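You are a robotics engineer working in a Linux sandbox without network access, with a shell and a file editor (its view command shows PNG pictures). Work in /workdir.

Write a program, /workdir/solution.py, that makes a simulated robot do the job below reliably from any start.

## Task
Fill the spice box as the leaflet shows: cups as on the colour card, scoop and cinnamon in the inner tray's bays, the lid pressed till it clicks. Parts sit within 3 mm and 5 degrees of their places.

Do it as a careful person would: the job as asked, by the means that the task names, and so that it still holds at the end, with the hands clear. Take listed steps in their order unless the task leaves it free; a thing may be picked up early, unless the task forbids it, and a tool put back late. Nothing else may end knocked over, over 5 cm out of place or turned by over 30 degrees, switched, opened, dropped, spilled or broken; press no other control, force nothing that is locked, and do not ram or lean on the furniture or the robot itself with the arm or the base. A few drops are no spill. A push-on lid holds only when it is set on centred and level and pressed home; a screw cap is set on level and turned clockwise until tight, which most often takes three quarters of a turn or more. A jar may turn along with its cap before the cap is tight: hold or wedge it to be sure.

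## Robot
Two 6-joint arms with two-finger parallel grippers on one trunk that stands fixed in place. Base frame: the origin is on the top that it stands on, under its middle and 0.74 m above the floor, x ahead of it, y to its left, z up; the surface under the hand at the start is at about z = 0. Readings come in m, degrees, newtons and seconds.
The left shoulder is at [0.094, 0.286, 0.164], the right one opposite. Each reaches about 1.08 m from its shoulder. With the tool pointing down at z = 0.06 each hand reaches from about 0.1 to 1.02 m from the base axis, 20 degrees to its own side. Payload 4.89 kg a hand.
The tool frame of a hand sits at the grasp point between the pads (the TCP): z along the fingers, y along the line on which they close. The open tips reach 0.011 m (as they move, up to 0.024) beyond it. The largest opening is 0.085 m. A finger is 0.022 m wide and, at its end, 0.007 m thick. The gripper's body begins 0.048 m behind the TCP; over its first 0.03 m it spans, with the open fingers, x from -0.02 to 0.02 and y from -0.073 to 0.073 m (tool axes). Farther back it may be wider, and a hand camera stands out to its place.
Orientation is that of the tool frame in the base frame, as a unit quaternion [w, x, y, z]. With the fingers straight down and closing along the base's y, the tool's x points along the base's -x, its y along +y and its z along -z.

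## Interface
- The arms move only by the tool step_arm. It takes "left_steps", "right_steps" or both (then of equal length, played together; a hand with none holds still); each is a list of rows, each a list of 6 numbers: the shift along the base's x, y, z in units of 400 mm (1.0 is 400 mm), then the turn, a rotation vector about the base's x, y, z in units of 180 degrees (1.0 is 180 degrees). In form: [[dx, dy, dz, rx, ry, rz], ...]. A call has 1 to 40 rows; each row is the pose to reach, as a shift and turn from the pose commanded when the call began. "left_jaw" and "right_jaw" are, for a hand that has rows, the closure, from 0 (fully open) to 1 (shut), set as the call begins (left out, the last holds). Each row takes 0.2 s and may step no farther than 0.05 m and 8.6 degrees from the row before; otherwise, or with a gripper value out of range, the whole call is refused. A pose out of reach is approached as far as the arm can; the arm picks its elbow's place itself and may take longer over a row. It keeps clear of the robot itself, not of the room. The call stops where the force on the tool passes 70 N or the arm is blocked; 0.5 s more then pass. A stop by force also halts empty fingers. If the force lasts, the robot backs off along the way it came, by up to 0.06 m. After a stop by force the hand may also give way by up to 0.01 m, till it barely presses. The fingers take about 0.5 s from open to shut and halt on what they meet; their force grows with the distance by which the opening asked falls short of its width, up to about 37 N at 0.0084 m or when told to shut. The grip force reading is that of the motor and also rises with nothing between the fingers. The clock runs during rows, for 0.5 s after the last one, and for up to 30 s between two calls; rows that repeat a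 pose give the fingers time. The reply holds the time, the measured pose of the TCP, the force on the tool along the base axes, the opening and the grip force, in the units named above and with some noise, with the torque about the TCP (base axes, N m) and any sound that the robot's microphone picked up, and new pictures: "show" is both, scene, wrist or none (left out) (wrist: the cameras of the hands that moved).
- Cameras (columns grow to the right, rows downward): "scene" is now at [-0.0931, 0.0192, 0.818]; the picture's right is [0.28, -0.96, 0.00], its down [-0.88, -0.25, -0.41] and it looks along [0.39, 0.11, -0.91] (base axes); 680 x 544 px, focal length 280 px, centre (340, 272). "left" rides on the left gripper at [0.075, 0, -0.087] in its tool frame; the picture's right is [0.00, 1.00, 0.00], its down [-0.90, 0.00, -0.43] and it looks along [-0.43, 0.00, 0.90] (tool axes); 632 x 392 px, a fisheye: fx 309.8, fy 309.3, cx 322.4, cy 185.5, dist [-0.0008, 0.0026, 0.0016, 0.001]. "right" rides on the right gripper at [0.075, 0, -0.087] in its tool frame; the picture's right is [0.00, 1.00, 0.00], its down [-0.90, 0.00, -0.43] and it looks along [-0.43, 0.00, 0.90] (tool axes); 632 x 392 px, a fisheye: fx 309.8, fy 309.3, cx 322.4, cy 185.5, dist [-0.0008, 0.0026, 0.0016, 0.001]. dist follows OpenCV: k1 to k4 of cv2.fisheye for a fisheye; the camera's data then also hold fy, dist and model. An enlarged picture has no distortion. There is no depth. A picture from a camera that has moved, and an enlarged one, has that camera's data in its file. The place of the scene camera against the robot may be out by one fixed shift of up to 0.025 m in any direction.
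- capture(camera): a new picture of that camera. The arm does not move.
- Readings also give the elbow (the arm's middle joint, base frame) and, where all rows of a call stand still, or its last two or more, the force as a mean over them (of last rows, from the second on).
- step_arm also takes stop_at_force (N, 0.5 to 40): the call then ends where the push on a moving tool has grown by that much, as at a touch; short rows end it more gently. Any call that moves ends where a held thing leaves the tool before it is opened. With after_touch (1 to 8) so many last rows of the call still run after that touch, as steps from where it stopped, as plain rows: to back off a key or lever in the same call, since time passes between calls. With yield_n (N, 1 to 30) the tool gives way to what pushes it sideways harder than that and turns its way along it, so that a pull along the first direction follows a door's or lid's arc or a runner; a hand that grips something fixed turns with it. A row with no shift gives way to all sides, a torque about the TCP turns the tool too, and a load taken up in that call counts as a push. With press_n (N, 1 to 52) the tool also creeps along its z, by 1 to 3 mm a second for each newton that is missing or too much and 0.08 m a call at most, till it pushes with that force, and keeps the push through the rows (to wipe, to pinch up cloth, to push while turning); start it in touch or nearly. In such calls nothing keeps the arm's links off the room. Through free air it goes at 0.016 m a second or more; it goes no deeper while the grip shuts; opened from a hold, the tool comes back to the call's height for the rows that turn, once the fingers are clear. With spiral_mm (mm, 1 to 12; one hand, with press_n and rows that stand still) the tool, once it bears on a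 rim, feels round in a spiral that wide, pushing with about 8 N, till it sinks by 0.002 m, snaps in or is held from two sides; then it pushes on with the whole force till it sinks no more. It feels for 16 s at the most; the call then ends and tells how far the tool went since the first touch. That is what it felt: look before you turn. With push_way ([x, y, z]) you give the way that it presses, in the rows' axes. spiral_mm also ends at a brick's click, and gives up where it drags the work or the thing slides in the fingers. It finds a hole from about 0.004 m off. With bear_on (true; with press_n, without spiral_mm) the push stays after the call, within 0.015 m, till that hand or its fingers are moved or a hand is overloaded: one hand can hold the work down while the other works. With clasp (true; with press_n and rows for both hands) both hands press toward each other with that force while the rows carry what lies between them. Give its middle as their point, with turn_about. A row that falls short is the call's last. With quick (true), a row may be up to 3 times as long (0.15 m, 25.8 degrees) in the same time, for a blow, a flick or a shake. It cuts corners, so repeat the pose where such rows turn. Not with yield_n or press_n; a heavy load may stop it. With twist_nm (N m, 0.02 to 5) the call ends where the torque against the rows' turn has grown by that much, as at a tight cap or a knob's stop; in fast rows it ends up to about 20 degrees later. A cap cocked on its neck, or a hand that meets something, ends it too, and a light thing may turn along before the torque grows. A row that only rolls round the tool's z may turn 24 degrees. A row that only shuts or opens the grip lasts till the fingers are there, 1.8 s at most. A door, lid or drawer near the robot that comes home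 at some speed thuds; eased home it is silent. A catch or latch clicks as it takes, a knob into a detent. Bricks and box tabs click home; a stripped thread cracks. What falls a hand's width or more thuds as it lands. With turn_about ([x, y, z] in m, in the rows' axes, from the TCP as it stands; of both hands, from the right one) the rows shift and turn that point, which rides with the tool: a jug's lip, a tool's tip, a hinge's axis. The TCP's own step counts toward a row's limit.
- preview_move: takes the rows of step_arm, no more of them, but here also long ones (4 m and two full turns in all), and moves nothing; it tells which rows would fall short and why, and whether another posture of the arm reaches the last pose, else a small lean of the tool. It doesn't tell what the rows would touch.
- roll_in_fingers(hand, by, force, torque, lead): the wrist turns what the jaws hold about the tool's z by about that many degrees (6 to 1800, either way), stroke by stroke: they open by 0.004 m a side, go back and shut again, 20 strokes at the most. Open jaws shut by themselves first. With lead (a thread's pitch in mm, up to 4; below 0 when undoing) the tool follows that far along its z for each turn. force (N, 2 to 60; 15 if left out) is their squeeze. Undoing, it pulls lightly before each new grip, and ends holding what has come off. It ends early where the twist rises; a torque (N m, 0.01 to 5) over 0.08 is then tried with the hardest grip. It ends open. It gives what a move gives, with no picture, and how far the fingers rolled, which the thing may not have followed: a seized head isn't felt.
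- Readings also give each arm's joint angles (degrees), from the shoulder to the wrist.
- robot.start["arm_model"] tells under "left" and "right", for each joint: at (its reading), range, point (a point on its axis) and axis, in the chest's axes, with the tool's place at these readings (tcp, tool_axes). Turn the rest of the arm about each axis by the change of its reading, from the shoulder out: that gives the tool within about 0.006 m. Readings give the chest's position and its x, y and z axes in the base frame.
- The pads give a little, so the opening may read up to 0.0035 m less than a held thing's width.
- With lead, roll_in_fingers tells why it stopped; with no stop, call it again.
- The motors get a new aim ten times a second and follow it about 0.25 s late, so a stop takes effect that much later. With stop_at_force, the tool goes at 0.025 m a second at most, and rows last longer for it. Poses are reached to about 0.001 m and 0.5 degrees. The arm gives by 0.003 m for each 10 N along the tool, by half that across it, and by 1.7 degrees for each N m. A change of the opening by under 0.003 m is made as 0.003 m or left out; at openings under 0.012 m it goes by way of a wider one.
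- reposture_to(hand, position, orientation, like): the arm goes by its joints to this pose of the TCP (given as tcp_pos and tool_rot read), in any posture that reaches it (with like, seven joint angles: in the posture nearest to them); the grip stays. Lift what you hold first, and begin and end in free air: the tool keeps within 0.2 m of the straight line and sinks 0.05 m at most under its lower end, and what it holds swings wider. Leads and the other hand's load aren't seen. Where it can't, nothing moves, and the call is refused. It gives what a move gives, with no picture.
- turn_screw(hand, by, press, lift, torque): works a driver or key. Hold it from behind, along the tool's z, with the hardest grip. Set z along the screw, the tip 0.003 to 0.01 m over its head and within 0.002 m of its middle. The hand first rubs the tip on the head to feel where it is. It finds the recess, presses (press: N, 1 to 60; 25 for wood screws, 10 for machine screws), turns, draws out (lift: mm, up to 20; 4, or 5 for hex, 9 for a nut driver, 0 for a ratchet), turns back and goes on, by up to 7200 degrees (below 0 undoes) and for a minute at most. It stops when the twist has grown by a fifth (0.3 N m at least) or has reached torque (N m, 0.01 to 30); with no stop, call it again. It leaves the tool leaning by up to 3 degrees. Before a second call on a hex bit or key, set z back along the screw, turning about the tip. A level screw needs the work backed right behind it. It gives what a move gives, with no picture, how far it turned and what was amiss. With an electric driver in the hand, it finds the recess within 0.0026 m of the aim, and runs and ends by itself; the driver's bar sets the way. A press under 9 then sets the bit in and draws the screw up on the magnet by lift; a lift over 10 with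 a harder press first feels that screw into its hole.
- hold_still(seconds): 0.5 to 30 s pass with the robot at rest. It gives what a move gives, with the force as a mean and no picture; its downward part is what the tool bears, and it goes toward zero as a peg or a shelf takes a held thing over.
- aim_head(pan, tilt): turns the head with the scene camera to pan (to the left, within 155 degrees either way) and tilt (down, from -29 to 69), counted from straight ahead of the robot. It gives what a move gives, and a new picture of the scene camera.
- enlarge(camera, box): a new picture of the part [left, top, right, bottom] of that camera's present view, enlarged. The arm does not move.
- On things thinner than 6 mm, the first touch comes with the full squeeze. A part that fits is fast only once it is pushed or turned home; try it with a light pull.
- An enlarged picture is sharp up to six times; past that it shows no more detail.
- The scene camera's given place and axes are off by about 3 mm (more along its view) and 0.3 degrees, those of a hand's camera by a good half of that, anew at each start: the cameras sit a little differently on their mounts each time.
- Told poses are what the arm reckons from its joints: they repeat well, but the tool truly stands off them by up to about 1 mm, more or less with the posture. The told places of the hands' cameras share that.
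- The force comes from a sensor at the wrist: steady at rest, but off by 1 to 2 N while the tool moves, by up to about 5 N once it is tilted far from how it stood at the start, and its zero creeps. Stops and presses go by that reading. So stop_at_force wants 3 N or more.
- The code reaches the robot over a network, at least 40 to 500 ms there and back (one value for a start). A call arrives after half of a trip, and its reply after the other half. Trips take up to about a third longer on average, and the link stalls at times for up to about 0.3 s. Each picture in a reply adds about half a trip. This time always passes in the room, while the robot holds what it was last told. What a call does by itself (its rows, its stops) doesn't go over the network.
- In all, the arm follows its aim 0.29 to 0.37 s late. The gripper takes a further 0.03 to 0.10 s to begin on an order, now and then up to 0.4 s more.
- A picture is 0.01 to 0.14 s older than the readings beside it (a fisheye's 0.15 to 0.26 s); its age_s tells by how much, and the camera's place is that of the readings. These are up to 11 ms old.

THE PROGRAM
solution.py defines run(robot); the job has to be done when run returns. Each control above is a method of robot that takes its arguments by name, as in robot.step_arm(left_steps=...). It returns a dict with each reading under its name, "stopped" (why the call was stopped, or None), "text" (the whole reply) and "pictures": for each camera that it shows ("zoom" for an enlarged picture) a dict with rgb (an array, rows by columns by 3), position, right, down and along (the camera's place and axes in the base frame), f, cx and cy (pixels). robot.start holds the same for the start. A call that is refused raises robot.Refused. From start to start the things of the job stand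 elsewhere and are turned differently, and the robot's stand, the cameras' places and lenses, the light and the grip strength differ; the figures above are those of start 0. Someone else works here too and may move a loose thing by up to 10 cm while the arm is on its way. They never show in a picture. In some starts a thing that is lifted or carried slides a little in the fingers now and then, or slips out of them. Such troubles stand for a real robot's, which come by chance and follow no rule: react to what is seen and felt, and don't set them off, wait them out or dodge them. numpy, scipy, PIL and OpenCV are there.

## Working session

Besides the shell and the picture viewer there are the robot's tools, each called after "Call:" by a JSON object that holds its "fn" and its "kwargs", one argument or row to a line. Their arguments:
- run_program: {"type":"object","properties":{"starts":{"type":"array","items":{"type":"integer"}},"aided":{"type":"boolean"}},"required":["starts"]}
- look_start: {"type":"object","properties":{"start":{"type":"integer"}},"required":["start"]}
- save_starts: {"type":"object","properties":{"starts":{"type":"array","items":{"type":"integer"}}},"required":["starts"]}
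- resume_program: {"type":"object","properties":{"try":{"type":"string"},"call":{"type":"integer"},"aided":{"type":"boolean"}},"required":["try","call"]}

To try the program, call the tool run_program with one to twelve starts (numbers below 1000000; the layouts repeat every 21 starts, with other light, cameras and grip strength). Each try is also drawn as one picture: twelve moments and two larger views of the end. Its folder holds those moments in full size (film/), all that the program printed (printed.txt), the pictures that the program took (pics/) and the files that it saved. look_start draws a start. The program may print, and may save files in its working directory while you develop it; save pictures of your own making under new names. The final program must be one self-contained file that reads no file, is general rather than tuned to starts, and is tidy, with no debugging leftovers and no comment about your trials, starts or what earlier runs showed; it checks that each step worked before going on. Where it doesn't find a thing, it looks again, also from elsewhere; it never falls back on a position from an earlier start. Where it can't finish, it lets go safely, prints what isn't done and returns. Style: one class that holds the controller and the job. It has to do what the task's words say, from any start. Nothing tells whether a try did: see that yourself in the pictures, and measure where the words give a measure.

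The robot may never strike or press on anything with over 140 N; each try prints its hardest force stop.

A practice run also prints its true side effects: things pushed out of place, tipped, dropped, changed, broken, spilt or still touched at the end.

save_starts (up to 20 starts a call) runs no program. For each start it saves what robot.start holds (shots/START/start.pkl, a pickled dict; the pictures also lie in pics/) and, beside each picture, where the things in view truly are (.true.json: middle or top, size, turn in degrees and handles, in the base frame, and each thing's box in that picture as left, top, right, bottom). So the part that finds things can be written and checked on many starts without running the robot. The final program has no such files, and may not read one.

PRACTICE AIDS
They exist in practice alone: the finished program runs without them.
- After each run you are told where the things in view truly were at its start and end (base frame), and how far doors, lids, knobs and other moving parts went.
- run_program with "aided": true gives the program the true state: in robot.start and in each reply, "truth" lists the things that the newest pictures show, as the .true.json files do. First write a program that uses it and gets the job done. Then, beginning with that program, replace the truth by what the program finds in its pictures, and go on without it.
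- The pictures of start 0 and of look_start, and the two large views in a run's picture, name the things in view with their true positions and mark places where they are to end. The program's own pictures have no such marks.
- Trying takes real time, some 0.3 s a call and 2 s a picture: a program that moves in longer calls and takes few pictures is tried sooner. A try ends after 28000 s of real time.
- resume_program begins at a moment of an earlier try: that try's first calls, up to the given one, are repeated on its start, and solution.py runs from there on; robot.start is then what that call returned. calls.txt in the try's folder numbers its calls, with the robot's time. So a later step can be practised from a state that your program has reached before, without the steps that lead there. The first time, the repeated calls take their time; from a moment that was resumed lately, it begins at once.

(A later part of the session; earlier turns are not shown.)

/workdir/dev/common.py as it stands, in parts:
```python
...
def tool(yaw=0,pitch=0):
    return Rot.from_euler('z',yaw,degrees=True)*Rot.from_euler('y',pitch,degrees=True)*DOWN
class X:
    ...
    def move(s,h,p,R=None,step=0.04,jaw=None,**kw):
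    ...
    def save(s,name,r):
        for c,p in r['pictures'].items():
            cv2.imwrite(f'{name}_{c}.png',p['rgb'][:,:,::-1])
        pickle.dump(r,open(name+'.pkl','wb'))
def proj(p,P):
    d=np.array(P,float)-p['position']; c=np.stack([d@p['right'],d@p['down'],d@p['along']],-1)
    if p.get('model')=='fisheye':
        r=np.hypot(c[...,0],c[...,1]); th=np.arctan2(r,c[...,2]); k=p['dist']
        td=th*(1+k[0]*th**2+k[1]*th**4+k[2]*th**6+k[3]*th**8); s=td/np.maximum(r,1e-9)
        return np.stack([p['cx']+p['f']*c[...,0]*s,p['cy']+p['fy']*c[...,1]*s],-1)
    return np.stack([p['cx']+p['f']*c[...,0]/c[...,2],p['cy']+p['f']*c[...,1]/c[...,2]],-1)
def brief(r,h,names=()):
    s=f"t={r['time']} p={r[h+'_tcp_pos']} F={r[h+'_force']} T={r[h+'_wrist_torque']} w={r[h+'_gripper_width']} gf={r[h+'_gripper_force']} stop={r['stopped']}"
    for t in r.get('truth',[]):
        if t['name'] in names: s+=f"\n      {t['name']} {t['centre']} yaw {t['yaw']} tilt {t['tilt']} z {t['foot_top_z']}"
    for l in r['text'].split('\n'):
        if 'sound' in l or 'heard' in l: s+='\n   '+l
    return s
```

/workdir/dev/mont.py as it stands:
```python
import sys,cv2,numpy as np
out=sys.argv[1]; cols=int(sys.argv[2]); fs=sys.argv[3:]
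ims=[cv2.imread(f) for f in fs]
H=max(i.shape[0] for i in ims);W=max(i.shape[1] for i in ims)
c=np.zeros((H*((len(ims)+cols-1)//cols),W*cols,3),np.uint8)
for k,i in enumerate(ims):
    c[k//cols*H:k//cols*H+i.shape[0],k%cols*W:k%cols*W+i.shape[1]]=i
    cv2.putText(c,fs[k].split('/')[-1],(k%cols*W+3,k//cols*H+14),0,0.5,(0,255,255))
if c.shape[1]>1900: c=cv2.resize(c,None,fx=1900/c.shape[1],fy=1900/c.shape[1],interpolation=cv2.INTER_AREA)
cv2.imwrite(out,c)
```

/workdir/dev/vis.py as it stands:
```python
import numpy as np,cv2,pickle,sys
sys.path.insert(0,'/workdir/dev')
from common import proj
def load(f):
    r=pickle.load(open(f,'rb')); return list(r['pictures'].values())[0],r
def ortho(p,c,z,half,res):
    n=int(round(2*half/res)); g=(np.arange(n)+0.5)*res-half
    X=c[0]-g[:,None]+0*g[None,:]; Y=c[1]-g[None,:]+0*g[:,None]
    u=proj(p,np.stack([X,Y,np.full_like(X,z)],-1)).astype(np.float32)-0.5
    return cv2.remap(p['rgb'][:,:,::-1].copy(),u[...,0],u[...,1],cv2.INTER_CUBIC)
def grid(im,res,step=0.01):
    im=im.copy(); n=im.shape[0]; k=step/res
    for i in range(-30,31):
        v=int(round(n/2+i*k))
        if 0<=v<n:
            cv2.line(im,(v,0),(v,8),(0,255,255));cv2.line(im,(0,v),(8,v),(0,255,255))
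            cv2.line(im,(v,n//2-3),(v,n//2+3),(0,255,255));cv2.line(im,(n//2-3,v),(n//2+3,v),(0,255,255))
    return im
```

```bash
cd /workdir; cat > dev/truth.py <<'E'
import json
def things(s):
    th={}
    for c in ['scene','left','right']:
        for t in json.load(open(f'/workdir/shots/{s%21}/pics/000_{c}.true.json'))['things']: th[t['name']]=t
    return th
E
python3 - <<'E'
import sys; sys.path.insert(0,'dev')
from truth import things
import numpy as np
for s in range(20):
    th=things(s); out=[]
    for n,t in th.items():
        if n in('colour card','spice box leaflet'):continue
        c=np.array(t['centre'][:2]); dl=np.hypot(*(c-[.06,.42])); dr=np.hypot(*(c-[.06,-.42]))
        if min(dl,dr)<0.24 or (n=='spice box' and min(dl,dr)<0.33): out.append(f"{n.replace('spice ','')[:8]}{c.tolist()} L{dl:.3f} R{dr:.3f}")
    cs=np.array([t['centre'][:2] for n,t in th.items() if 'cup' in n])
    D=np.linalg.norm(cs[:,None]-cs[None],axis=2)+np.eye(len(cs))
    print(s,len(th),'mincup %.3f'%D.min(),'|',' ; '.join(out))
E
cd runs/008_start0; head -c 600 printed.txt
```

```text
0 14 mincup 0.099 | cardamom[0.294, 0.419] L0.234 R0.871 ; coriande[0.251, 0.31] L0.220 R0.755 ; cumin cu[0.111, 0.28] L0.149 R0.702
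1 14 mincup 0.119 | box[0.146, 0.198] L0.238 R0.624 ; cardamom[0.188, 0.574] L0.200 R1.002 ; mustard [0.244, 0.386] L0.187 R0.827 ; cinnamon[0.24, -0.274] L0.717 R0.232
2 14 mincup 0.101 | box[0.206, 0.13] L0.325 R0.569 ; coriande[0.21, 0.349] L0.166 R0.783 ; cumin cu[0.216, 0.464] L0.162 R0.898 ; scoop[0.238, -0.351] L0.791 R0.191
3 14 mincup 0.106 | turmeric[0.218, 0.413] L0.158 R0.848 ; coriande[0.242, 0.309] L0.213 R0.751 ; cumin cu[0.126, 0.27] L0.164 R0.693 ; scoop[0.093, -0.267] L0.688 R0.157
4 14 mincup 0.112 | coriande[0.196, 0.332] L0.162 R0.764 ; cumin cu[0.143, 0.199] L0.236 R0.625 ; scoop[0.251, -0.312] L0.757 R0.219
5 14 mincup 0.125 | turmeric[0.251, 0.278] L0.238 R0.724 ; cardamom[0.09, 0.213] L0.209 R0.634 ; scoop[0.246, -0.389] L0.830 R0.189
6 14 mincup 0.086 | coriande[0.265, 0.305] L0.235 R0.753 ; scoop[0.235, -0.348] L0.788 R0.189
7 14 mincup 0.099 | cardamom[0.261, 0.449] L0.203 R0.892 ; mustard [0.125, 0.263] L0.170 R0.686 ; cumin cu[0.199, 0.348] L0.157 R0.780
8 14 mincup 0.132 | cardamom[0.197, 0.374] L0.145 R0.806 ; coriande[0.111, 0.215] L0.211 R0.637 ; scoop[0.185, -0.391] L0.821 R0.128
9 13 mincup 0.094 | chilli c[0.097, 0.238] L0.186 R0.659 ; mustard [0.28, 0.446] L0.222 R0.894 ; inner tr[0.072, -0.239] L0.659 R0.181 ; scoop[0.278, -0.46] L0.907 R0.222
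10 14 mincup 0.097 | cardamom[0.198, 0.242] L0.225 R0.676 ; cumin cu[0.085, 0.211] L0.210 R0.631
11 14 mincup 0.101 | turmeric[0.206, 0.41] L0.146 R0.843 ; coriande[0.073, 0.221] L0.199 R0.641 ; scoop[0.173, -0.319] L0.748 R0.152
12 14 mincup 0.097 | mustard [0.236, 0.551] L0.219 R0.987 ; coriande[0.287, 0.412] L0.227 R0.862 ; cinnamon[0.21, -0.279] L0.715 R0.206
13 14 mincup 0.110 | turmeric[0.25, 0.566] L0.240 R1.004 ; mustard [0.073, 0.213] L0.207 R0.633
14 13 mincup 0.117 | mustard [0.228, 0.379] L0.173 R0.816 ; scoop[0.19, -0.312] L0.743 R0.169
15 14 mincup 0.092 | box[0.237, 0.152] L0.321 R0.599 ; salt cup[0.195, 0.31] L0.174 R0.742 ; chilli c[0.196, 0.402] L0.137 R0.833 ; mustard [0.289, 0.385] L0.232 R0.837 ; cumin cu[0.173, 0.51] L0.144 R0.937 ; scoop[0.043, -0.258] L0.678 R0.163
16 14 mincup 0.081 | cardamom[0.236, 0.43] L0.176 R0.868 ; coriande[0.193, 0.336] L0.157 R0.768 ; scoop[0.22, -0.411] L0.846 R0.160 ; cinnamon[0.196, -0.501] L0.931 R0.158
17 14 mincup 0.114 | box[0.217, 0.132] L0.328 R0.574 ; chilli c[0.15, 0.309] L0.143 R0.735 ; mustard [0.051, 0.214] L0.206 R0.634
18 13 mincup 0.099 | coriande[0.069, 0.204] L0.216 R0.624
19 14 mincup 0.113 | turmeric[0.052, 0.229] L0.191 R0.649 ; inner tr[0.151, -0.237] L0.663 R0.204 ; cinnamon[0.264, -0.469] L0.912 R0.210
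{'stopped': None, 'text': 'every row is in reach', 'every row is in reach': '', 'truth': [{'name': 'spice box', 'centre': [0.273, 0.119, 0.037], 'size': [0.186, 0.186, 0.074], 'yaw': -95.0, 'tilt': 0, 'foot_top_z': [0.0, 0.074]}, {'name': 'salt cup', 'centre': [0.455, 0.379, 0.019], 'size': [0.056, 0.056, 0.038], 'yaw': 13.0, 'tilt': 0, 'foot_top_z': [0.0, 0.038]}, {'name': 'turmeric cup', 'centre': [0.439, 0.511, 0.019], 'size': [0.056, 0.056, 0.038], 'yaw': 155.0, 'tilt': 0, 'foot_top_z': [0.0, 0.038]}, {'name': 'chilli cup', 'centre': [0.466, 0.179, 0.019], 'size': [0.056, 0.056, 0.038], 'y
```

```bash
cd /workdir; cat dev/common.py > solution.py; cat >> solution.py <<'E'
import re
def run(robot):
    x=X(robot); h='left'
    x.move('right',[0.45,-0.35,0.4])
    x.move(h,[0.4,0.42,0.3],tool(0))
    def prev(h,way):
        rows=[list((np.array(p)-x.p[h])/0.4)+list((R*x.R[h].inv()).as_rotvec()/np.pi) for p,R in way]
        return robot.preview_move(**{h+'_steps':rows})['text']
    out=[]
    for side in (0,1):
      print('camera toward base' if side==0 else 'camera outward')
      for d in (0.125,0.145,0.165,0.19,0.21):
        line=f'{d}: '
        for beta in (-90,-60,-30,0,30,60,90):
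            yaw=beta if side==0 else beta+180
            if yaw>240: yaw-=360
            # joint7 = azimuth - yaw
            yaw=(yaw-35+180)%360-180+35
            sg=1 if side==0 else -1
            L=list(range(50,-1,-2))
            way=[([0.42,0.42,0.25],tool(yaw/2,0)),([0.42,0.42,0.25],tool(yaw,0)),([0.40,0.42,0.1],tool(yaw,sg*50)),([0.3,0.42,0.03],tool(yaw,sg*50))]+[([0.06+d,0.42,0.03],tool(yaw,sg*l)) for l in L]
            t=prev(h,way)
            m=re.search(r'row ([\d, ]+) \(',t)
            bad=set(int(v) for v in m.group(1).split(',')) if m else set()
            ok=[l for i,l in enumerate(L) if i+5 not in bad]
            line+=f'{beta}:{(min(ok),max(ok)) if ok else None}{"*" if bad&{1,2,3,4} else ""}{"J" if "joint" in t else ""}  '
        print(line)
E
```

```text
(no output)
```

Call:
{"fn": "run_program", "kwargs": {
  "starts": [0]
}}

```text
start 0: the program ran to its end; ended at 18 s after 72 calls; force stops 0; side effects: none; picture: runs/009_start0/film.png
truly, at the start (base frame, m): spice box middle [0.273, 0.119, 0.037], turned -95.0 degrees; salt cup middle [0.455, 0.379, 0.019], turned 13.0 degrees; turmeric cup middle [0.439, 0.511, 0.019], turned 155.0 degrees; chilli cup middle [0.466, 0.179, 0.019], turned -10.0 degrees; cardamom cup middle [0.294, 0.419, 0.019], turned -36.0 degrees; mustard seed cup middle [0.466, 0.278, 0.019], turned 59.0 degrees; coriander cup middle [0.251, 0.31, 0.019], turned -68.0 degrees; cumin cup middle [0.111, 0.28, 0.019], turned 176.0 degrees; inner tray middle [0.175, -0.142, 0.014], turned 11.0 degrees; spice scoop middle [0.479, -0.249, 0.007], turned 157.0 degrees; cinnamon bundle middle [0.424, -0.153, 0.009], turned -165.0 degrees; spice box lid middle [0.473, 0.01, 0.02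], turned -90.0 degrees; colour card middle [0.682, -0.035, 0.124], turned -90.0 degrees; spice box leaflet middle [0.662, 0.347, 0.133], turned -89.0 degrees
truly, at the end (base frame, m): spice box middle [0.273, 0.119, 0.037], turned -95.0 degrees; salt cup middle [0.455, 0.379, 0.019], turned 13.0 degrees; turmeric cup middle [0.439, 0.511, 0.019], turned 155.0 degrees; chilli cup middle [0.466, 0.179, 0.019], turned -10.0 degrees; cardamom cup middle [0.294, 0.419, 0.019], turned -36.0 degrees; mustard seed cup middle [0.466, 0.278, 0.019], turned 59.0 degrees; coriander cup middle [0.251, 0.31, 0.019], turned -68.0 degrees; cumin cup middle [0.111, 0.28, 0.019], turned 176.0 degrees; inner tray middle [0.175, -0.142, 0.014], turned 11.0 degrees; spice scoop middle [0.479, -0.249, 0.007], turned 157.0 degrees; cinnamon bundle middle [0.424, -0.153, 0.009], turned -165.0 degrees; spice box lid middle [0.473, 0.01, 0.02], turned -90.0 degrees; spice box leaflet middle [0.662, 0.347, 0.133], turned -89.0 degrees
camera toward base
0.125: -90:None  -60:None  -30:(28, 50)  0:(28, 50)  30:None  60:None  90:None  
0.145: -90:None  -60:(36, 50)  -30:(24, 50)  0:(20, 50)  30:(34, 50)  60:None  90:None  
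0.165: -90:None  -60:(30, 50)  -30:(18, 50)  0:(14, 50)  30:(26, 50)  60:(44, 50)  90:None  
0.19: -90:None  -60:(22, 50)  -30:(12, 50)  0:(10, 50)  30:(16, 50)  60:(30, 50)  90:None  
0.21: -90:(46, 50)  -60:(14, 50)  -30:(6, 50)  0:(6, 50)  30:(8, 50)  60:(18, 50)  90:(44, 50)  
camera outward
0.125: -90:None  -60:None  -30:(28, 50)  0:(24, 50)  30:None*J  60:NoneJ  90:None  
0.145: -90:None  -60:(36, 50)  -30:(24, 50)  0:(20, 50)  30:None*J  60:NoneJ  90:None  
0.165: -90:None  -60:(30, 50)  -30:(18, 50)  0:(14, 50)  30:None*J  60:NoneJ  90:None  
0.19: -90:None  -60:(22, 50)  -30:(12, 50)  0:(10, 50)  30:None*J  60:(14, 50)  90:(48, 50)  
0.21: -90:(46, 50)  -60:(14, 50)  -30:(6, 50)  0:(6, 50)  30:None*J  60:(8, 50)  90:(20, 50)
```

```bash
cd /workdir
python3 - <<'E'
import cv2,numpy as np
ims=[cv2.resize(cv2.imread(f'/workdir/shots/{s}/pics/000_scene.png'),(442,354),interpolation=cv2.INTER_AREA) for s in (2,5,6,8,9,10,14,15,16,18,19,7)]
cv2.imwrite('/tmp/m0.png',np.vstack([np.hstack(ims[i*4:i*4+4]) for i in range(3)]))
E
```

```text
(no output)
```

View /tmp/m0.png

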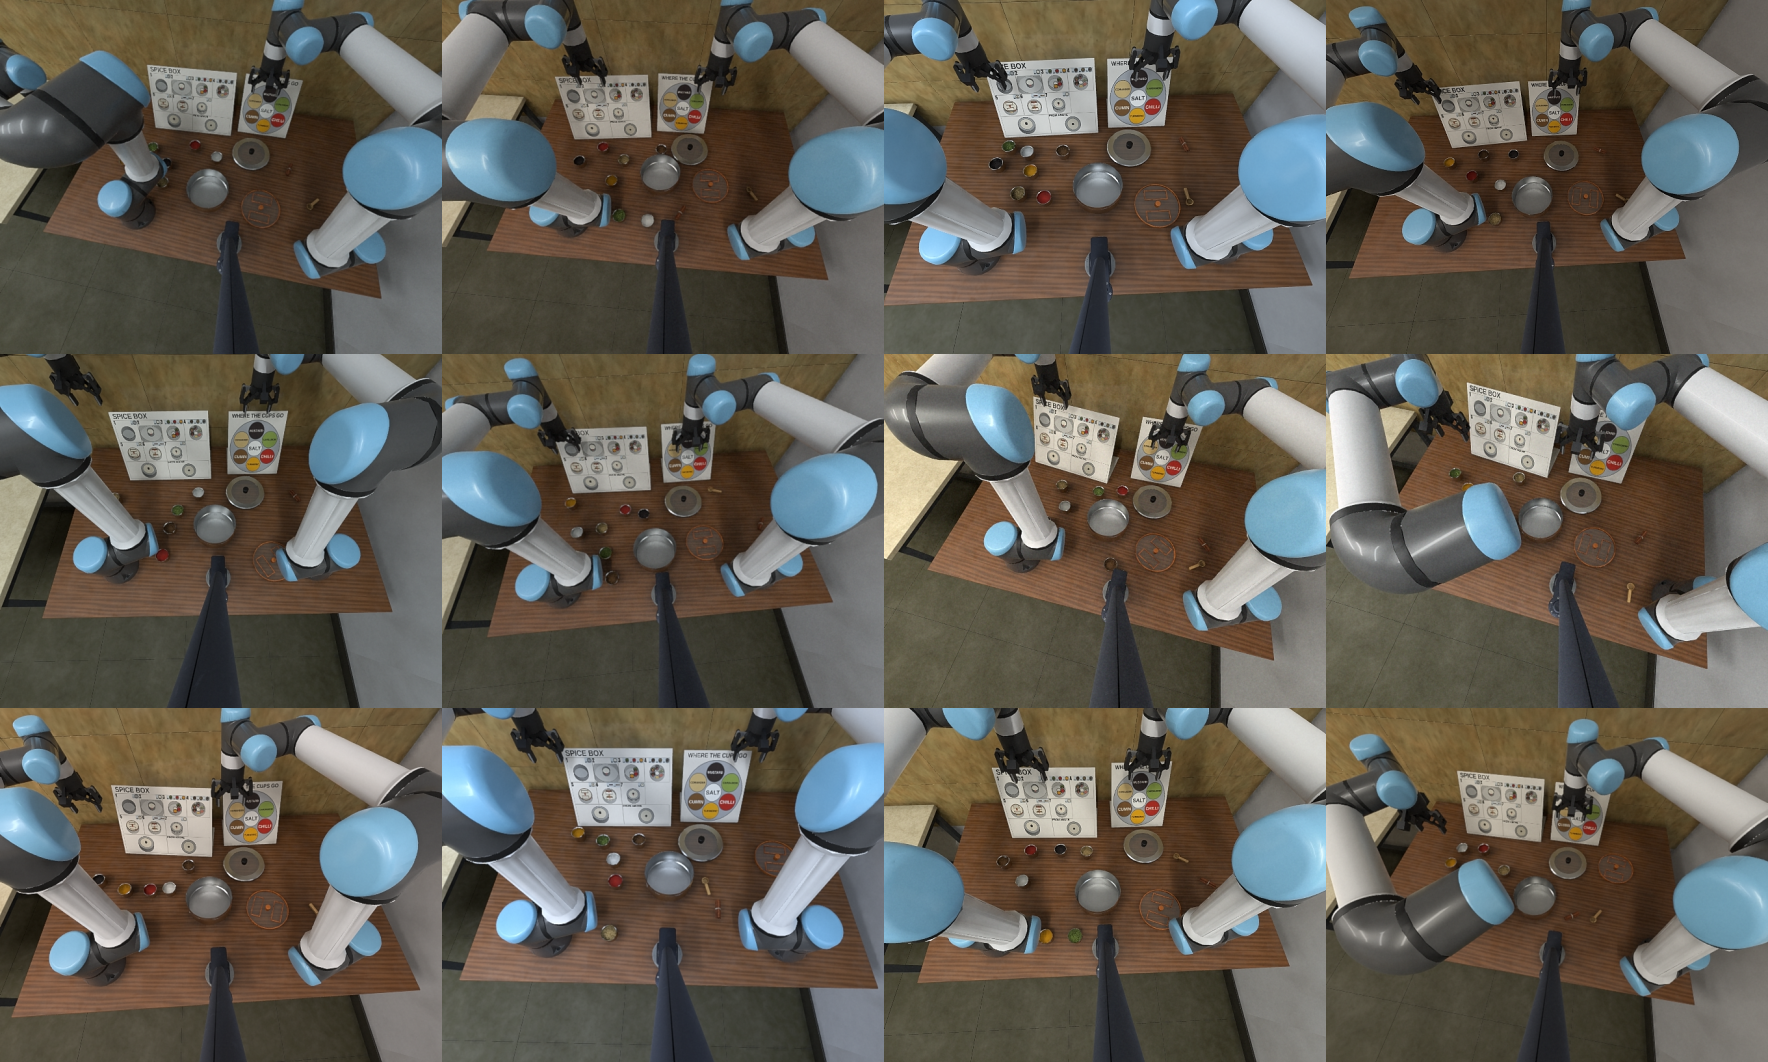

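```bash
cd /workdir; python3 - <<'E'
import sys; sys.path.insert(0,'dev')
from vis import *
ims=[]
for s in range(20):
    p=pickle.load(open(f'shots/{s}/start.pkl','rb'))['pictures']['scene']
    def prof(P):
        u=proj(p,P).astype(np.float32)-.5
        return cv2.remap(p['rgb'].astype(np.float32),u[...,0],u[...,1],cv2.INTER_LINEAR)
    ys=np.arange(-1.2,-0.4,0.01); xs=np.arange(-0.45,-0.3,0.01)
    P=np.stack(np.broadcast_arrays(xs[:,None],ys[None,:],-0.74),-1); v=np.median(prof(P).mean(-1),0)
    wall=ys[np.argmin(v)]
    ys=np.arange(-0.9,1.0,0.01); xs=np.arange(-0.3,0.9,0.01)
    im=prof(np.stack(np.broadcast_arrays(xs[:,None],ys[None,:],0.0),-1)); m=(im[...,0]>1.35*im[...,1])&(im[...,0]>30)
    cy=np.where(m.sum(0)>8)[0]; cx=np.where(m.sum(1)>20)[0]
    print(s,'wall %.2f'%wall,'table y',ys[cy[[0,-1]]].round(2),'x',xs[cx[[0,-1]]].round(2))
E
```

```text
0 wall -1.20 table y [-0.52  0.84] x [0.17 0.76]
1 wall -1.20 table y [-0.57  0.81] x [-0.08  0.78]
2 wall -0.75 table y [-0.59  0.78] x [-0.09  0.76]
3 wall -0.74 table y [-0.59  0.8 ] x [-0.08  0.79]
4 wall -1.20 table y [-0.6  0.8] x [-0.1   0.78]
5 wall -0.80 table y [-0.65  0.74] x [-0.1   0.77]
6 wall -0.84 table y [-0.68  0.7 ] x [-0.09  0.77]
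7 wall -1.20 table y [-0.54  0.85] x [-0.07  0.8 ]
8 wall -0.74 table y [-0.58  0.8 ] x [-0.1   0.77]
9 wall -0.84 table y [-0.68  0.7 ] x [-0.12  0.73]
10 wall -0.87 table y [-0.7   0.67] x [-0.09  0.77]
11 wall -0.73 table y [-0.57  0.81] x [-0.08  0.78]
12 wall -1.20 table y [-0.58  0.8 ] x [-0.08  0.78]
13 wall -1.20 table y [-0.57  0.81] x [-0.08  0.78]
14 wall -1.20 table y [-0.6  0.8] x [-0.07  0.81]
15 wall -1.20 table y [-0.56  0.83] x [-0.13  0.73]
16 wall -0.85 table y [-0.7   0.69] x [-0.08  0.79]
17 wall -1.20 table y [-0.62  0.78] x [-0.09  0.78]
18 wall -0.86 table y [-0.7   0.67] x [-0.07  0.79]
19 wall -0.86 table y [-0.7   0.69] x [-0.09  0.78]
```

```bash
cd /workdir; cat dev/common.py > solution.py; cat >> solution.py <<'E'
def run(robot):
    x=X(robot); h='right'
    def T(n):
        r=robot.capture(camera='scene'); return [t for t in r['truth'] if t['name']==n][0]
    x.move('left',[0.4,0.55,0.35])
    x.move(h,[0.35,-0.15,0.2],tool(0),jaw=0.97)
    def touch(n,u,v,z0,label,dyaw=0):
        t=T(n); a=np.radians(t['yaw']); c=np.array(t['centre'][:2])+u*np.array([np.cos(a),np.sin(a)])+v*np.array([-np.sin(a),np.cos(a)])
        yaw=(t['yaw']+dyaw+90)%180-90
        x.move(h,[*x.p[h][:2],0.1]); x.move(h,[*c,0.1],tool(yaw)); x.move(h,[*c,z0+0.03])
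        r=x.move(h,[*c,0.02],step=0.002,stop_at_force=3)
        print(label,'%.4f'%(r[h+'_tcp_pos'][2]-0.0241),r[h+'_force'],r[h+'_gripper_width'],T(n)['centre'])
    touch('inner tray',0.1,0.0,0.005,'table')
    touch('inner tray',0,0.0425,0.015,'bay floor')
    touch('inner tray',0,0.061,0.015,'bay wall')
    touch('inner tray',0.0855,0,0.02,'rim',90)
    touch('inner tray',0,0,0.03,'knob')
    touch('spice scoop',0.015,0,0.02,'scoop+')
    touch('spice scoop',-0.02,0,0.02,'scoop-')
    touch('cinnamon bundle',0.02,0,0.025,'cin')
    touch('spice box lid',0,0,0.045,'lid knob')
    touch('spice box lid',0,-0.045,0.03,'lid glass')
    touch('spice box lid',0,-0.082,0.03,'lid ring')
    # lid onto the box
    c=T('spice box lid')['centre']; b=T('spice box')['centre']; N=['spice box','spice box lid']
    x.move(h,[*x.p[h][:2],0.1]); x.move(h,[*c[:2],0.1],tool(0),jaw=0.45)
    r=x.move(h,[*c[:2],0.047],hold=2); r=x.move(h,x.p[h],jaw=1.0,hold=4); print('grip',brief(r,h,N))
    r=x.move(h,[*c[:2],0.15],hold=2,show='wrist'); print('lift',brief(r,h,N)); x.save('lidheld',r)
    r=x.move(h,[*b[:2],0.15],hold=2,show='wrist'); print('over',brief(r,h,N)); x.save('lidover',r)
    r=x.move(h,[*b[:2],0.128],hold=1)
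    r=x.move(h,[*b[:2],0.09],step=0.002,stop_at_force=3); print('down',brief(r,h,N))
    r=x.move(h,x.p[h],jaw=0.45,hold=3,show='wrist'); print('rel',brief(r,h,N)); x.save('lidon',r)
    r=x.move(h,[*b[:2],0.15]); r=x.move(h,x.p[h],jaw=1,hold=3)
    r=x.move(h,[*b[:2],0.09],step=0.002,stop_at_force=3); print('touch',brief(r,h,N))
    for f in (8,15,25,35,45,52):
        r=robot.step_arm(right_steps=[[0]*6]*8,press_n=f); print('press',f,brief(r,h,N))
        print([k for k in r if k not in robot.start], [l for l in r['text'].split('\n') if not l.startswith(('left','right_','chest','head','time'))])
    r=robot.step_arm(right_steps=[[0,0,0.05,0,0,0],[0,0,0.1,0,0,0],[0,0,0.1,0,0,0]],show='both'); print(brief(r,h,N)); x.save('end',r)
E
```

```text
(no output)
```

Call:
{"fn": "run_program", "kwargs": {
  "starts": [0],
  "aided": true
}}

```text
start 0: the program ran to its end; ended at 134 s after 89 calls; force stops 0; side effects: none; picture: runs/010_start0/film.png
truly, at the start (base frame, m): spice box middle [0.273, 0.119, 0.037], turned -95.0 degrees; salt cup middle [0.455, 0.379, 0.019], turned 13.0 degrees; turmeric cup middle [0.439, 0.511, 0.019], turned 155.0 degrees; chilli cup middle [0.466, 0.179, 0.019], turned -10.0 degrees; cardamom cup middle [0.294, 0.419, 0.019], turned -36.0 degrees; mustard seed cup middle [0.466, 0.278, 0.019], turned 59.0 degrees; coriander cup middle [0.251, 0.31, 0.019], turned -68.0 degrees; cumin cup middle [0.111, 0.28, 0.019], turned 176.0 degrees; inner tray middle [0.175, -0.142, 0.014], turned 11.0 degrees; spice scoop middle [0.479, -0.249, 0.007], turned 157.0 degrees; cinnamon bundle middle [0.424, -0.153, 0.009], turned -165.0 degrees; spice box lid middle [0.473, 0.01, 0.02], turned -90.0 degrees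; colour card middle [0.682, -0.035, 0.124], turned -90.0 degrees; spice box leaflet middle [0.662, 0.347, 0.133], turned -89.0 degrees
truly, at the end (base frame, m): spice box middle [0.274, 0.119, 0.037], turned -95.0 degrees; salt cup middle [0.455, 0.379, 0.019], turned 13.0 degrees; turmeric cup middle [0.439, 0.511, 0.019], turned 155.0 degrees; chilli cup middle [0.466, 0.179, 0.019], turned -10.0 degrees; cardamom cup middle [0.294, 0.419, 0.019], turned -36.0 degrees; mustard seed cup middle [0.466, 0.278, 0.019], turned 59.0 degrees; coriander cup middle [0.251, 0.31, 0.019], turned -68.0 degrees; cumin cup middle [0.111, 0.28, 0.019], turned 176.0 degrees; inner tray middle [0.176, -0.142, 0.014], turned 11.0 degrees; spice scoop middle [0.479, -0.249, 0.007], turned 157.0 degrees; cinnamon bundle middle [0.424, -0.153, 0.009], turned -165.0 degrees; spice box lid middle [0.274, 0.119, 0.082], turned -90.0 degrees; spice box leaflet middle [0.662, 0.347, 0.133], turned -89.0 degrees; colour card middle [0.682, -0.035, 0.124], turned -90.0 degrees
_mean force', "right joints allow a turn about the tool's z of"] ["right joints allow a turn about the tool's z of: [120.0, -230.0]"]
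press 15 t=122.8 p=[0.2726, 0.1188, 0.1274] F=[-2.8, -3.0, 14.8] T=[-0.15, -0.01, 0.0] w=0.0 gf=27.4 stop=None
      spice box [0.273, 0.119, 0.037] yaw -95.0 tilt 0 z [0.0, 0.074]
      spice box lid [0.274, 0.12, 0.083] yaw -90.0 tilt 0 z [0.063, 0.103]
['left_mean force', 'right_mean force', "right joints allow a turn about the tool's z of"] ["right joints allow a turn about the tool's z of: [120.0, -230.0]"]
press 25 t=125.2 p=[0.2726, 0.1189, 0.1273] F=[-4.1, -5.7, 24.1] T=[-0.17, 0.05, 0.0] w=0.0 gf=26.6 stop=None
      spice box [0.273, 0.119, 0.037] yaw -95.0 tilt 0 z [0.0, 0.074]
      spice box lid [0.274, 0.12, 0.083] yaw -90.0 tilt 0 z [0.063, 0.103]
['left_mean force', 'right_mean force', "right joints allow a turn about the tool's z of"] ["right joints allow a turn about the tool's z of: [120.0, -230.0]"]
press 35 t=127.6 p=[0.2725, 0.1185, 0.1263] F=[-6.7, -9.3, 34.7] T=[-0.31, 0.05, 0.0] w=0.0 gf=27.3 stop=None
      spice box [0.273, 0.119, 0.037] yaw -95.0 tilt 0 z [0.0, 0.074]
      spice box lid [0.274, 0.119, 0.082] yaw -90.0 tilt 0 z [0.062, 0.102]
   heard: snap
['left_mean force', 'right_mean force', "right joints allow a turn about the tool's z of", 'heard'] ["right joints allow a turn about the tool's z of: [120.0, -230.0]", 'heard: snap']
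press 45 t=130.0 p=[0.2725, 0.1185, 0.1263] F=[-7.3, -10.8, 45.4] T=[-0.32, 0.14, -0.02] w=0.0 gf=27.2 stop=None
      spice box [0.274, 0.119, 0.037] yaw -95.0 tilt 0 z [0.0, 0.074]
      spice box lid [0.274, 0.119, 0.082] yaw -90.0 tilt 0 z [0.062, 0.102]
['left_mean force', 'right_mean force', "right joints allow a turn about the tool's z of"] ["right joints allow a turn about the tool's z of: [120.0, -230.0]"]
press 52 t=132.3 p=[0.2725, 0.1185, 0.1263] F=[-8.2, -12.3, 52.3] T=[-0.4, 0.18, -0.01] w=0.0 gf=26.7 stop=None
      spice box [0.274, 0.119, 0.037] yaw -95.0 tilt 0 z [0.0, 0.074]
      spice box lid [0.274, 0.119, 0.082] yaw -90.0 tilt 0 z [0.062, 0.102]
['left_mean force', 'right_mean force', "right joints allow a turn about the tool's z of"] ["right joints allow a turn about the tool's z of: [120.0, -230.0]"]
t=133.7 p=[0.2723, 0.1185, 0.1447] F=[-0.1, 0.1, -0.6] T=[0.0, 0.0, 0.0] w=0.0 gf=27.0 stop=None
      spice box [0.274, 0.119, 0.037] yaw -95.0 tilt 0 z [0.0, 0.074]
      spice box lid [0.274, 0.119, 0.082] yaw -90.0 tilt 0 z [0.062, 0.102]
```

```bash
cd /workdir/runs/010_start0; grep -v -E "^(left_|right_|chest|head|STOP|\[')" printed.txt | cut -c1-125 | head -32; python3 /workdir/dev/mont.py /tmp/m0.png 2 lidheld_right.png lidover_right.png lidon_right.png end_right.png
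```

```text
table 0.0000 [-0.7, -0.3, 1.1] 0.0015 [0.175, -0.142, 0.014]
bay floor 0.0033 [-0.3, -0.1, 0.6] 0.0011 [0.175, -0.142, 0.014]
bay wall 0.0079 [-0.2, -0.1, 0.9] 0.0015 [0.175, -0.142, 0.014]
rim 0.0100 [-0.3, -0.1, 1.0] 0.0015 [0.175, -0.142, 0.014]
knob 0.0273 [-0.5, 0.0, 0.8] 0.0015 [0.176, -0.142, 0.014]
scoop+ 0.0134 [0.1, 0.6, 0.6] 0.0008 [0.479, -0.249, 0.007]
scoop- 0.0143 [0.0, 0.5, 2.1] 0.0015 [0.479, -0.249, 0.007]
cin 0.0177 [-0.2, 0.1, 0.6] 0.0015 [0.424, -0.153, 0.009]
lid knob 0.0403 [-0.4, 0.0, 0.5] 0.0015 [0.473, 0.01, 0.02]
lid glass 0.0161 [-1.3, 0.3, 2.1] 0.0015 [0.473, 0.01, 0.02]
lid ring 0.0164 [-0.3, 0.2, 0.7] 0.0015 [0.473, 0.01, 0.02]
grip t=101.2 p=[0.4735, 0.01, 0.0469] F=[-0.5, 0.1, 0.1] T=[0.12, -0.09, 0.03] w=0.0281 gf=36.7 stop=None
      spice box [0.273, 0.119, 0.037] yaw -95.0 tilt 0 z [0.0, 0.074]
      spice box lid [0.473, 0.01, 0.02] yaw -90.0 tilt 0 z [0.0, 0.04]
lift t=103.0 p=[0.4732, 0.0097, 0.15] F=[-0.1, -0.3, -1.8] T=[0.05, -0.01, -0.01] w=0.0281 gf=36.7 stop=None
      spice box [0.273, 0.119, 0.037] yaw -95.0 tilt 0 z [0.0, 0.074]
      spice box lid [0.473, 0.01, 0.123] yaw -90.0 tilt 0 z [0.103, 0.143]
over t=105.5 p=[0.2736, 0.1188, 0.1499] F=[-0.1, -0.4, -1.4] T=[0.07, -0.01, 0.0] w=0.0281 gf=36.5 stop=None
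      spice box [0.273, 0.119, 0.037] yaw -95.0 tilt 0 z [0.0, 0.074]
      spice box lid [0.273, 0.119, 0.123] yaw -90.0 tilt 0 z [0.103, 0.143]
down t=109.8 p=[0.274, 0.1192, 0.1103] F=[-0.6, -0.1, 0.4] T=[0.04, -0.06, 0.0] w=0.0281 gf=36.6 stop=stopped in row 12 (righ
      spice box [0.273, 0.119, 0.037] yaw -95.0 tilt 0 z [0.0, 0.074]
      spice box lid [0.274, 0.119, 0.083] yaw -90.0 tilt 0 z [0.063, 0.103]
rel t=111.6 p=[0.2729, 0.1191, 0.11] F=[-0.5, -0.4, 0.2] T=[0.06, -0.07, 0.0] w=0.0464 gf=0.1 stop=None
      spice box [0.273, 0.119, 0.037] yaw -95.0 tilt 0 z [0.0, 0.074]
      spice box lid [0.274, 0.119, 0.083] yaw -90.0 tilt 0 z [0.063, 0.103]
touch t=118.0 p=[0.2726, 0.1185, 0.1276] F=[-0.1, 0.1, 0.6] T=[-0.01, -0.01, -0.01] w=0.0 gf=26.9 stop=stopped in row 13 (rig
      spice box [0.273, 0.119, 0.037] yaw -95.0 tilt 0 z [0.0, 0.074]
      spice box lid [0.274, 0.119, 0.083] yaw -90.0 tilt 0 z [0.063, 0.103]
press 8 t=120.4 p=[0.2726, 0.1187, 0.1275] F=[-1.5, -1.5, 7.2] T=[-0.06, -0.01, 0.0] w=0.0 gf=27.1 stop=None
      spice box [0.273, 0.119, 0.037] yaw -95.0 tilt 0 z [0.0, 0.074]
      spice box lid [0.274, 0.119, 0.083] yaw -90.0 tilt 0 z [0.063, 0.103]
```

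View /tmp/m0.png

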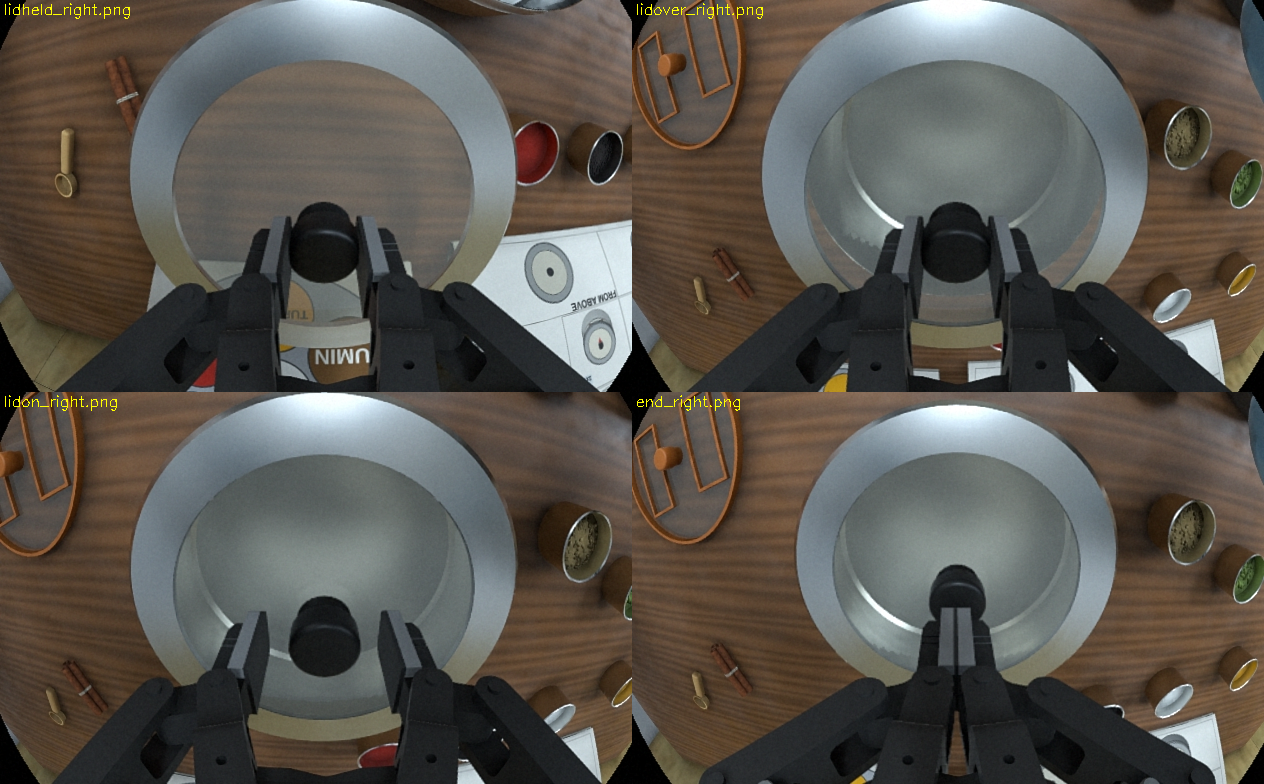

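```bash
cd /workdir
cat > dev/aided1.py <<'E'
import numpy as np, cv2, pickle
from scipy.spatial.transform import Rotation
DOWN = Rotation.from_quat([0, 1, 0, 0])
NAMES={'salt':'salt cup','cardamom':'cardamom cup','chilli':'chilli cup','turmeric':'turmeric cup','cumin':'cumin cup','coriander':'coriander cup','mustard':'mustard seed cup','tray':'inner tray','cinnamon':'cinnamon bundle','scoop':'spice scoop','lid':'spice box lid','box':'spice box'}
CUPS={'salt':None,'cardamom':-60,'chilli':-120,'turmeric':180,'cumin':120,'coriander':60,'mustard':0}
def U(a): return np.array([np.cos(np.radians(a)),np.sin(np.radians(a))])
def wrap(a,p=360): return (a+p/2)%p-p/2
def tip(w): return np.interp(w,[0,.021,.035,.047,.059,.085],[.024,.0243,.0232,.0215,.0193,.011])
class Job:
    def __init__(s,robot):
        s.robot=robot; s.reply=robot.start; s.pose={}; s.aim={}; s.base={}
        for h in('left','right'):
            s.pose[h]=np.array([*s.reply[h+'_tcp_pos'],0,0.]); s.aim[h]=s.pose[h][:3].copy()
            s.base[h]=np.array(robot.start['arm_model'][h]['point'][0][:2])
        s.known={}; s.note(s.reply); s.n=0
    def note(s,r):
        for t in r.get('truth',[]): s.known[t['name']]=t
    def T(s,n):
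        t=s.known[NAMES[n]]; return np.array([*t['centre'][:2],t['foot_top_z'][0],t['yaw']])
    def rot(s,p): return Rotation.from_euler('ZY',p[3:5],degrees=True)*DOWN
    def wrist(s,p): return p[:3]-0.242*s.rot(p).as_matrix()[:,2]
    def back(s,p,d): return np.r_[p[:3]-d*s.rot(p).as_matrix()[:,2],p[3:]]
    def azim(s,h,p):
        v=s.wrist(p)[:2]-s.base[h]; d=np.hypot(*v)
        return d,np.degrees(np.arctan2(v[1],v[0])+(1 if h=='left' else -1)*np.arcsin(min(1,.134/d)))
    def fit(s,h,p):
        d,a=s.azim(h,p); p=p.copy(); p[3]=a+wrap(p[3]-a)
        return p if .236<d<.88 and abs(p[3]-a)<160 else None
    def rows(s,h,poses):
        R0=s.rot(s.pose[h]).inv()
        return [[*((p[:3]-s.aim[h])/.4),*((s.rot(p)*R0).as_rotvec()/np.pi)] for p in poses]
    def route(s,h,a,b,pace):
        t=np.linspace(0,1,81)[:,None]; P=a+(b-a)*t
        for p in P[1:-1]:
            v=s.wrist(p)[:2]-s.base[h]; d=np.hypot(*v)
            if d<.236: p[:2]+=v*(.236/d-1)
        D=np.diff(P,axis=0); c=np.r_[0,np.cumsum(np.maximum(np.linalg.norm(D[:,:3],axis=1)/pace,np.hypot(D[:,3],D[:,4])/8))]
        n=int(np.ceil(c[-1]))+1
        k=np.clip(np.arange(1,n+1)-.5,0,None)/max(n-1,1)*c[-1]; k[-1]=c[-1]
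        return [np.array([np.interp(v,c,P[:,j]) for j in range(5)]) for v in k] if c[-1]>0 else [b]
    def play(s,h,poses,jaw=None,**o):
        while poses:
            part,poses=poses[:20],poses[20:]
            a={h+'_steps':s.rows(h,part)}
            if jaw is not None: a[h+'_jaw']=jaw
            r=s.reply=s.robot.step_arm(**a,**(o if not poses else {k:v for k,v in o.items() if k!='show'})); s.note(r)
            m=np.array(r[h+'_tcp_pos'])
            if r['stopped']:
                if 'as much as was asked' not in r['stopped']: print('   STOP',r['stopped'],r.get('heard'))
                p=min([s.pose[h]]+part,key=lambda p:np.linalg.norm(p[:3]-m)); s.pose[h]=np.r_[m,p[3:]]; s.aim[h]=m; return False
            if 'heard' in r: print('   heard',r['heard'])
            s.pose[h]=part[-1].copy(); s.aim[h]=part[-1][:3]+.3*(m-part[-1][:3])
        return True
    def move(s,h,b,pace=.03,hold=1,**o): return s.play(h,s.route(h,s.pose[h],b,pace)+[b]*hold,**o)
    def up(s,p,z): return s.back(p,max(0,z-p[2])/np.cos(np.radians(p[4])))
    def travel(s,h,b,z=.15,**o):
        a=s.pose[h]; P=[]
        for u,v in((a,s.up(a,z)),(s.up(a,z),s.up(b,z)),(s.up(b,z),b)):
            if np.abs(u-v).max()>1e-6: P+=s.route(h,u,v,.035)
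        return s.play(h,P+[b],**o)
    def ok(s,h,*ps):
        way=[s.up(s.pose[h],.15)]+s.route(h,s.up(s.pose[h],.15),s.up(ps[0],.15),.1)
        way=way[::max(1,len(way)//8)]+[s.up(ps[0],.15)]+list(ps)
        t=s.robot.preview_move(**{h+'_steps':s.rows(h,way)})['text']
        if 'every row' not in t: print('   preview',h,np.round(ps[0],3),t[:170])
        return 'every row' in t
    def grasp(s,n,at,yaw,lean,spread):
        k='cup' if n in CUPS else n
        if spread: return np.array([at[0],at[1],at[2]+.0555,yaw,0])
        off,cz,bite,w={'cup':(0,.026,.012,.054),'tray':(0,.02,.009,.02),'lid':(0,.032,.011,.028),'scoop':(.008,.009,.005,.014),'cinnamon':(0,.008,.005,.02)}[k]
        cz+=.011*np.sin(np.radians(abs(lean)))*(k in('scoop','cinnamon'))
        return s.back(np.r_[at[:2]+off*U(at[3]),at[2]+cz,yaw,lean],tip(w)-bite)
    def park(s,h):
        s.travel(h,np.array([.3,.75,.3,45,0]) if h=='left' else np.array([.42,-.4,.3,0,0]))
    def rel(s,h,n,tag):
        t=s.known[NAMES[n]]; r=s.reply
        v=s.rot(s.pose[h]).inv().apply(np.array(t['centre'])-r[h+'_tcp_pos'])*1000
        v=np.r_[v,wrap(t['yaw']-s.pose[h][3]),t['tilt']]
        if tag=='grip': s.v0=v
        d=v-s.v0; d[3]=wrap(d[3])
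        if np.abs(d[:3]).max()>1.8 or np.abs(d[3:]).max()>2.5:
            print('   CHANGE',n,tag,'t',r['time'],d.round(1).tolist(),'tcp',r[h+'_tcp_pos'],'w',r[h+'_gripper_width'],t['centre'],t['tilt'])
            if np.abs(d[:3]).max()>25: return False
            s.v0=v
        return True
    def carry(s,n,goal,spread):
        at=s.T(n); C=[]
        for h in(('left','right') if n in CUPS else('right',)):
            for yaw in(np.arange(-180,180,15) if n not in('scoop','cinnamon') else[at[3],at[3]+180]):
                for lean in([0] if spread else range(0,46,3)):
                    a=s.fit(h,s.grasp(n,at,yaw,lean,spread))
                    if a is None: continue
                    if n in('scoop','cinnamon','tray'): Y=[yaw+goal[3]-at[3]]+([yaw+goal[3]-at[3]+180] if n!='scoop' else[])
                    elif spread and CUPS[n] is not None: Y=[CUPS[n],CUPS[n]+180]
                    else: Y=[yaw]
                    for y in Y:
                        b=s.fit(h,s.grasp(n,goal,y,lean,spread))
                        if b is not None: C.append((lean*3+.1*abs(wrap(a[3]))+.1*abs(wrap(b[3]))+(h=='right')*40*(n in CUPS),h,a,b))
                    break
        C.sort(key=lambda c:c[0])
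        for _,h,a,b in C[:4]:
            o='left' if h=='right' else 'right'
            if s.last!=h: s.park(o); s.last=h
            if s.ok(h,a): break
        else: return None
        print(n,h,'spread' if spread else '',a.round(3).tolist(),'->',b.round(3).tolist(),'t',s.reply['time'])
        k='cup' if n in CUPS else n
        op=.8 if spread else {'cup':.1,'tray':.55,'lid':.45,'scoop':.62,'cinnamon':.58}[k]
        s.travel(h,s.back(a,.09),jaw=op,show='wrist')
        s.move(h,s.back(a,.03),hold=0)
        s.move(h,a,pace=.005,stop_at_force=5,show='wrist')
        if np.abs(s.T(n)[:2]-at[:2]).max()>.003: print('   MOVED',s.T(n)-at); s.move(h,s.back(a,.09)); return False
        if s.reply['stopped']: print('   touched',s.pose[h][2]-a[2])
        s.play(h,[a]*4,jaw=.56 if spread else 1.0,show='wrist'); s.rel(h,n,'grip')
        s.move(h,a+[0,0,.02,0,0],pace=.01)
        if not s.rel(h,n,'lift'): return s.lost(h,op)
        top=s.up(a+[0,0,.02,0,0],.15)
        for tag,p in(('top',top),('mid',None),('over',b*[1,1,0,1,1]+[0,0,.15,0,0])):
            if p is None:
                e=b*[1,1,0,1,1]+[0,0,.15,0,0]; R=s.route(h,top,e,.03); s.play(h,R[:max(1,len(R)//2)])
            else: s.move(h,p)
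            if not s.rel(h,n,tag): return s.lost(h,op)
        s.move(h,b+[0,0,.045,0,0],hold=0); s.rel(h,n,'low')
        s.move(h,b+[0,0,-.004,0,0],pace=.005,stop_at_force=4); print('   down',round(s.pose[h][2]-b[2],4),s.reply[h+'_gripper_width']); s.rel(h,n,'down')
        s.play(h,[s.pose[h]+[0,0,.001*spread,0,0]]*3,jaw=.78 if spread else max(0,1-(s.reply[h+'_gripper_width']+.012)/.086))
        s.move(h,s.up(s.pose[h],.15),show='wrist')
        return True
    def lost(s,h,op):
        print('   LOST'); s.play(h,[s.pose[h]]*3,jaw=op,show='both'); s.move(h,s.up(s.pose[h],.15)); return False
    def goal(s,n):
        b=s.T('box')
        if n in CUPS: return np.r_[b[:2]+(0 if CUPS[n] is None else .0595*U(CUPS[n])),.004,0]
        if n=='tray': return np.r_[b[:2],.042,90]
        if n=='lid': return np.r_[b[:2],.063,0]
        return np.r_[b[:2]+[.042 if n=='cinnamon' else -.042,0],.045,-90]
    def spot(s,n):
        best=None
        for x in np.arange(.1,.46,.01):
            for y in np.arange(-.35,.6,.01):
                p=np.array([x,y]); c=min(np.hypot(*(p-s.T(m)[:2]))-(.1 if m in('box','lid','tray') else .035) for m in NAMES if m!=n)
                if c<.06 or min(np.hypot(*(p-b)) for b in s.base.values())<.25 or np.hypot(*(p-s.base['right']))>.85 and s.both: continue
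                d=np.hypot(*(p-s.T(n)[:2]))
                if best is None or d<best[0]: best=(d,p)
        return np.r_[best[1],0,s.T(n)[3]]
    def run(s):
        s.last=None
        s.park('right'); s.park('left'); s.note(s.robot.capture(camera='scene'))
        for n in list(CUPS)+['tray','cinnamon','scoop','lid']:
            for k in range(5):
                g=s.goal(n); e=s.T(n)-g
                if np.abs(e[:3]).max()<.004: print('   DONE',n,(e[:3]*1000).round(1),round(wrap(e[3],180))); break
                if s.known[NAMES[n]]['tilt']>20: print('TIPPED',n); break
                s.both=np.hypot(*(g[:2]-s.base['left']))<.24
                if s.carry(n,g,n in CUPS) is None and s.carry(n,s.spot(n),False) is None: print('NOPLAN',n); break
def run(robot): Job(robot).run()
E
cp dev/aided1.py solution.py
```

```text
(no output)
```

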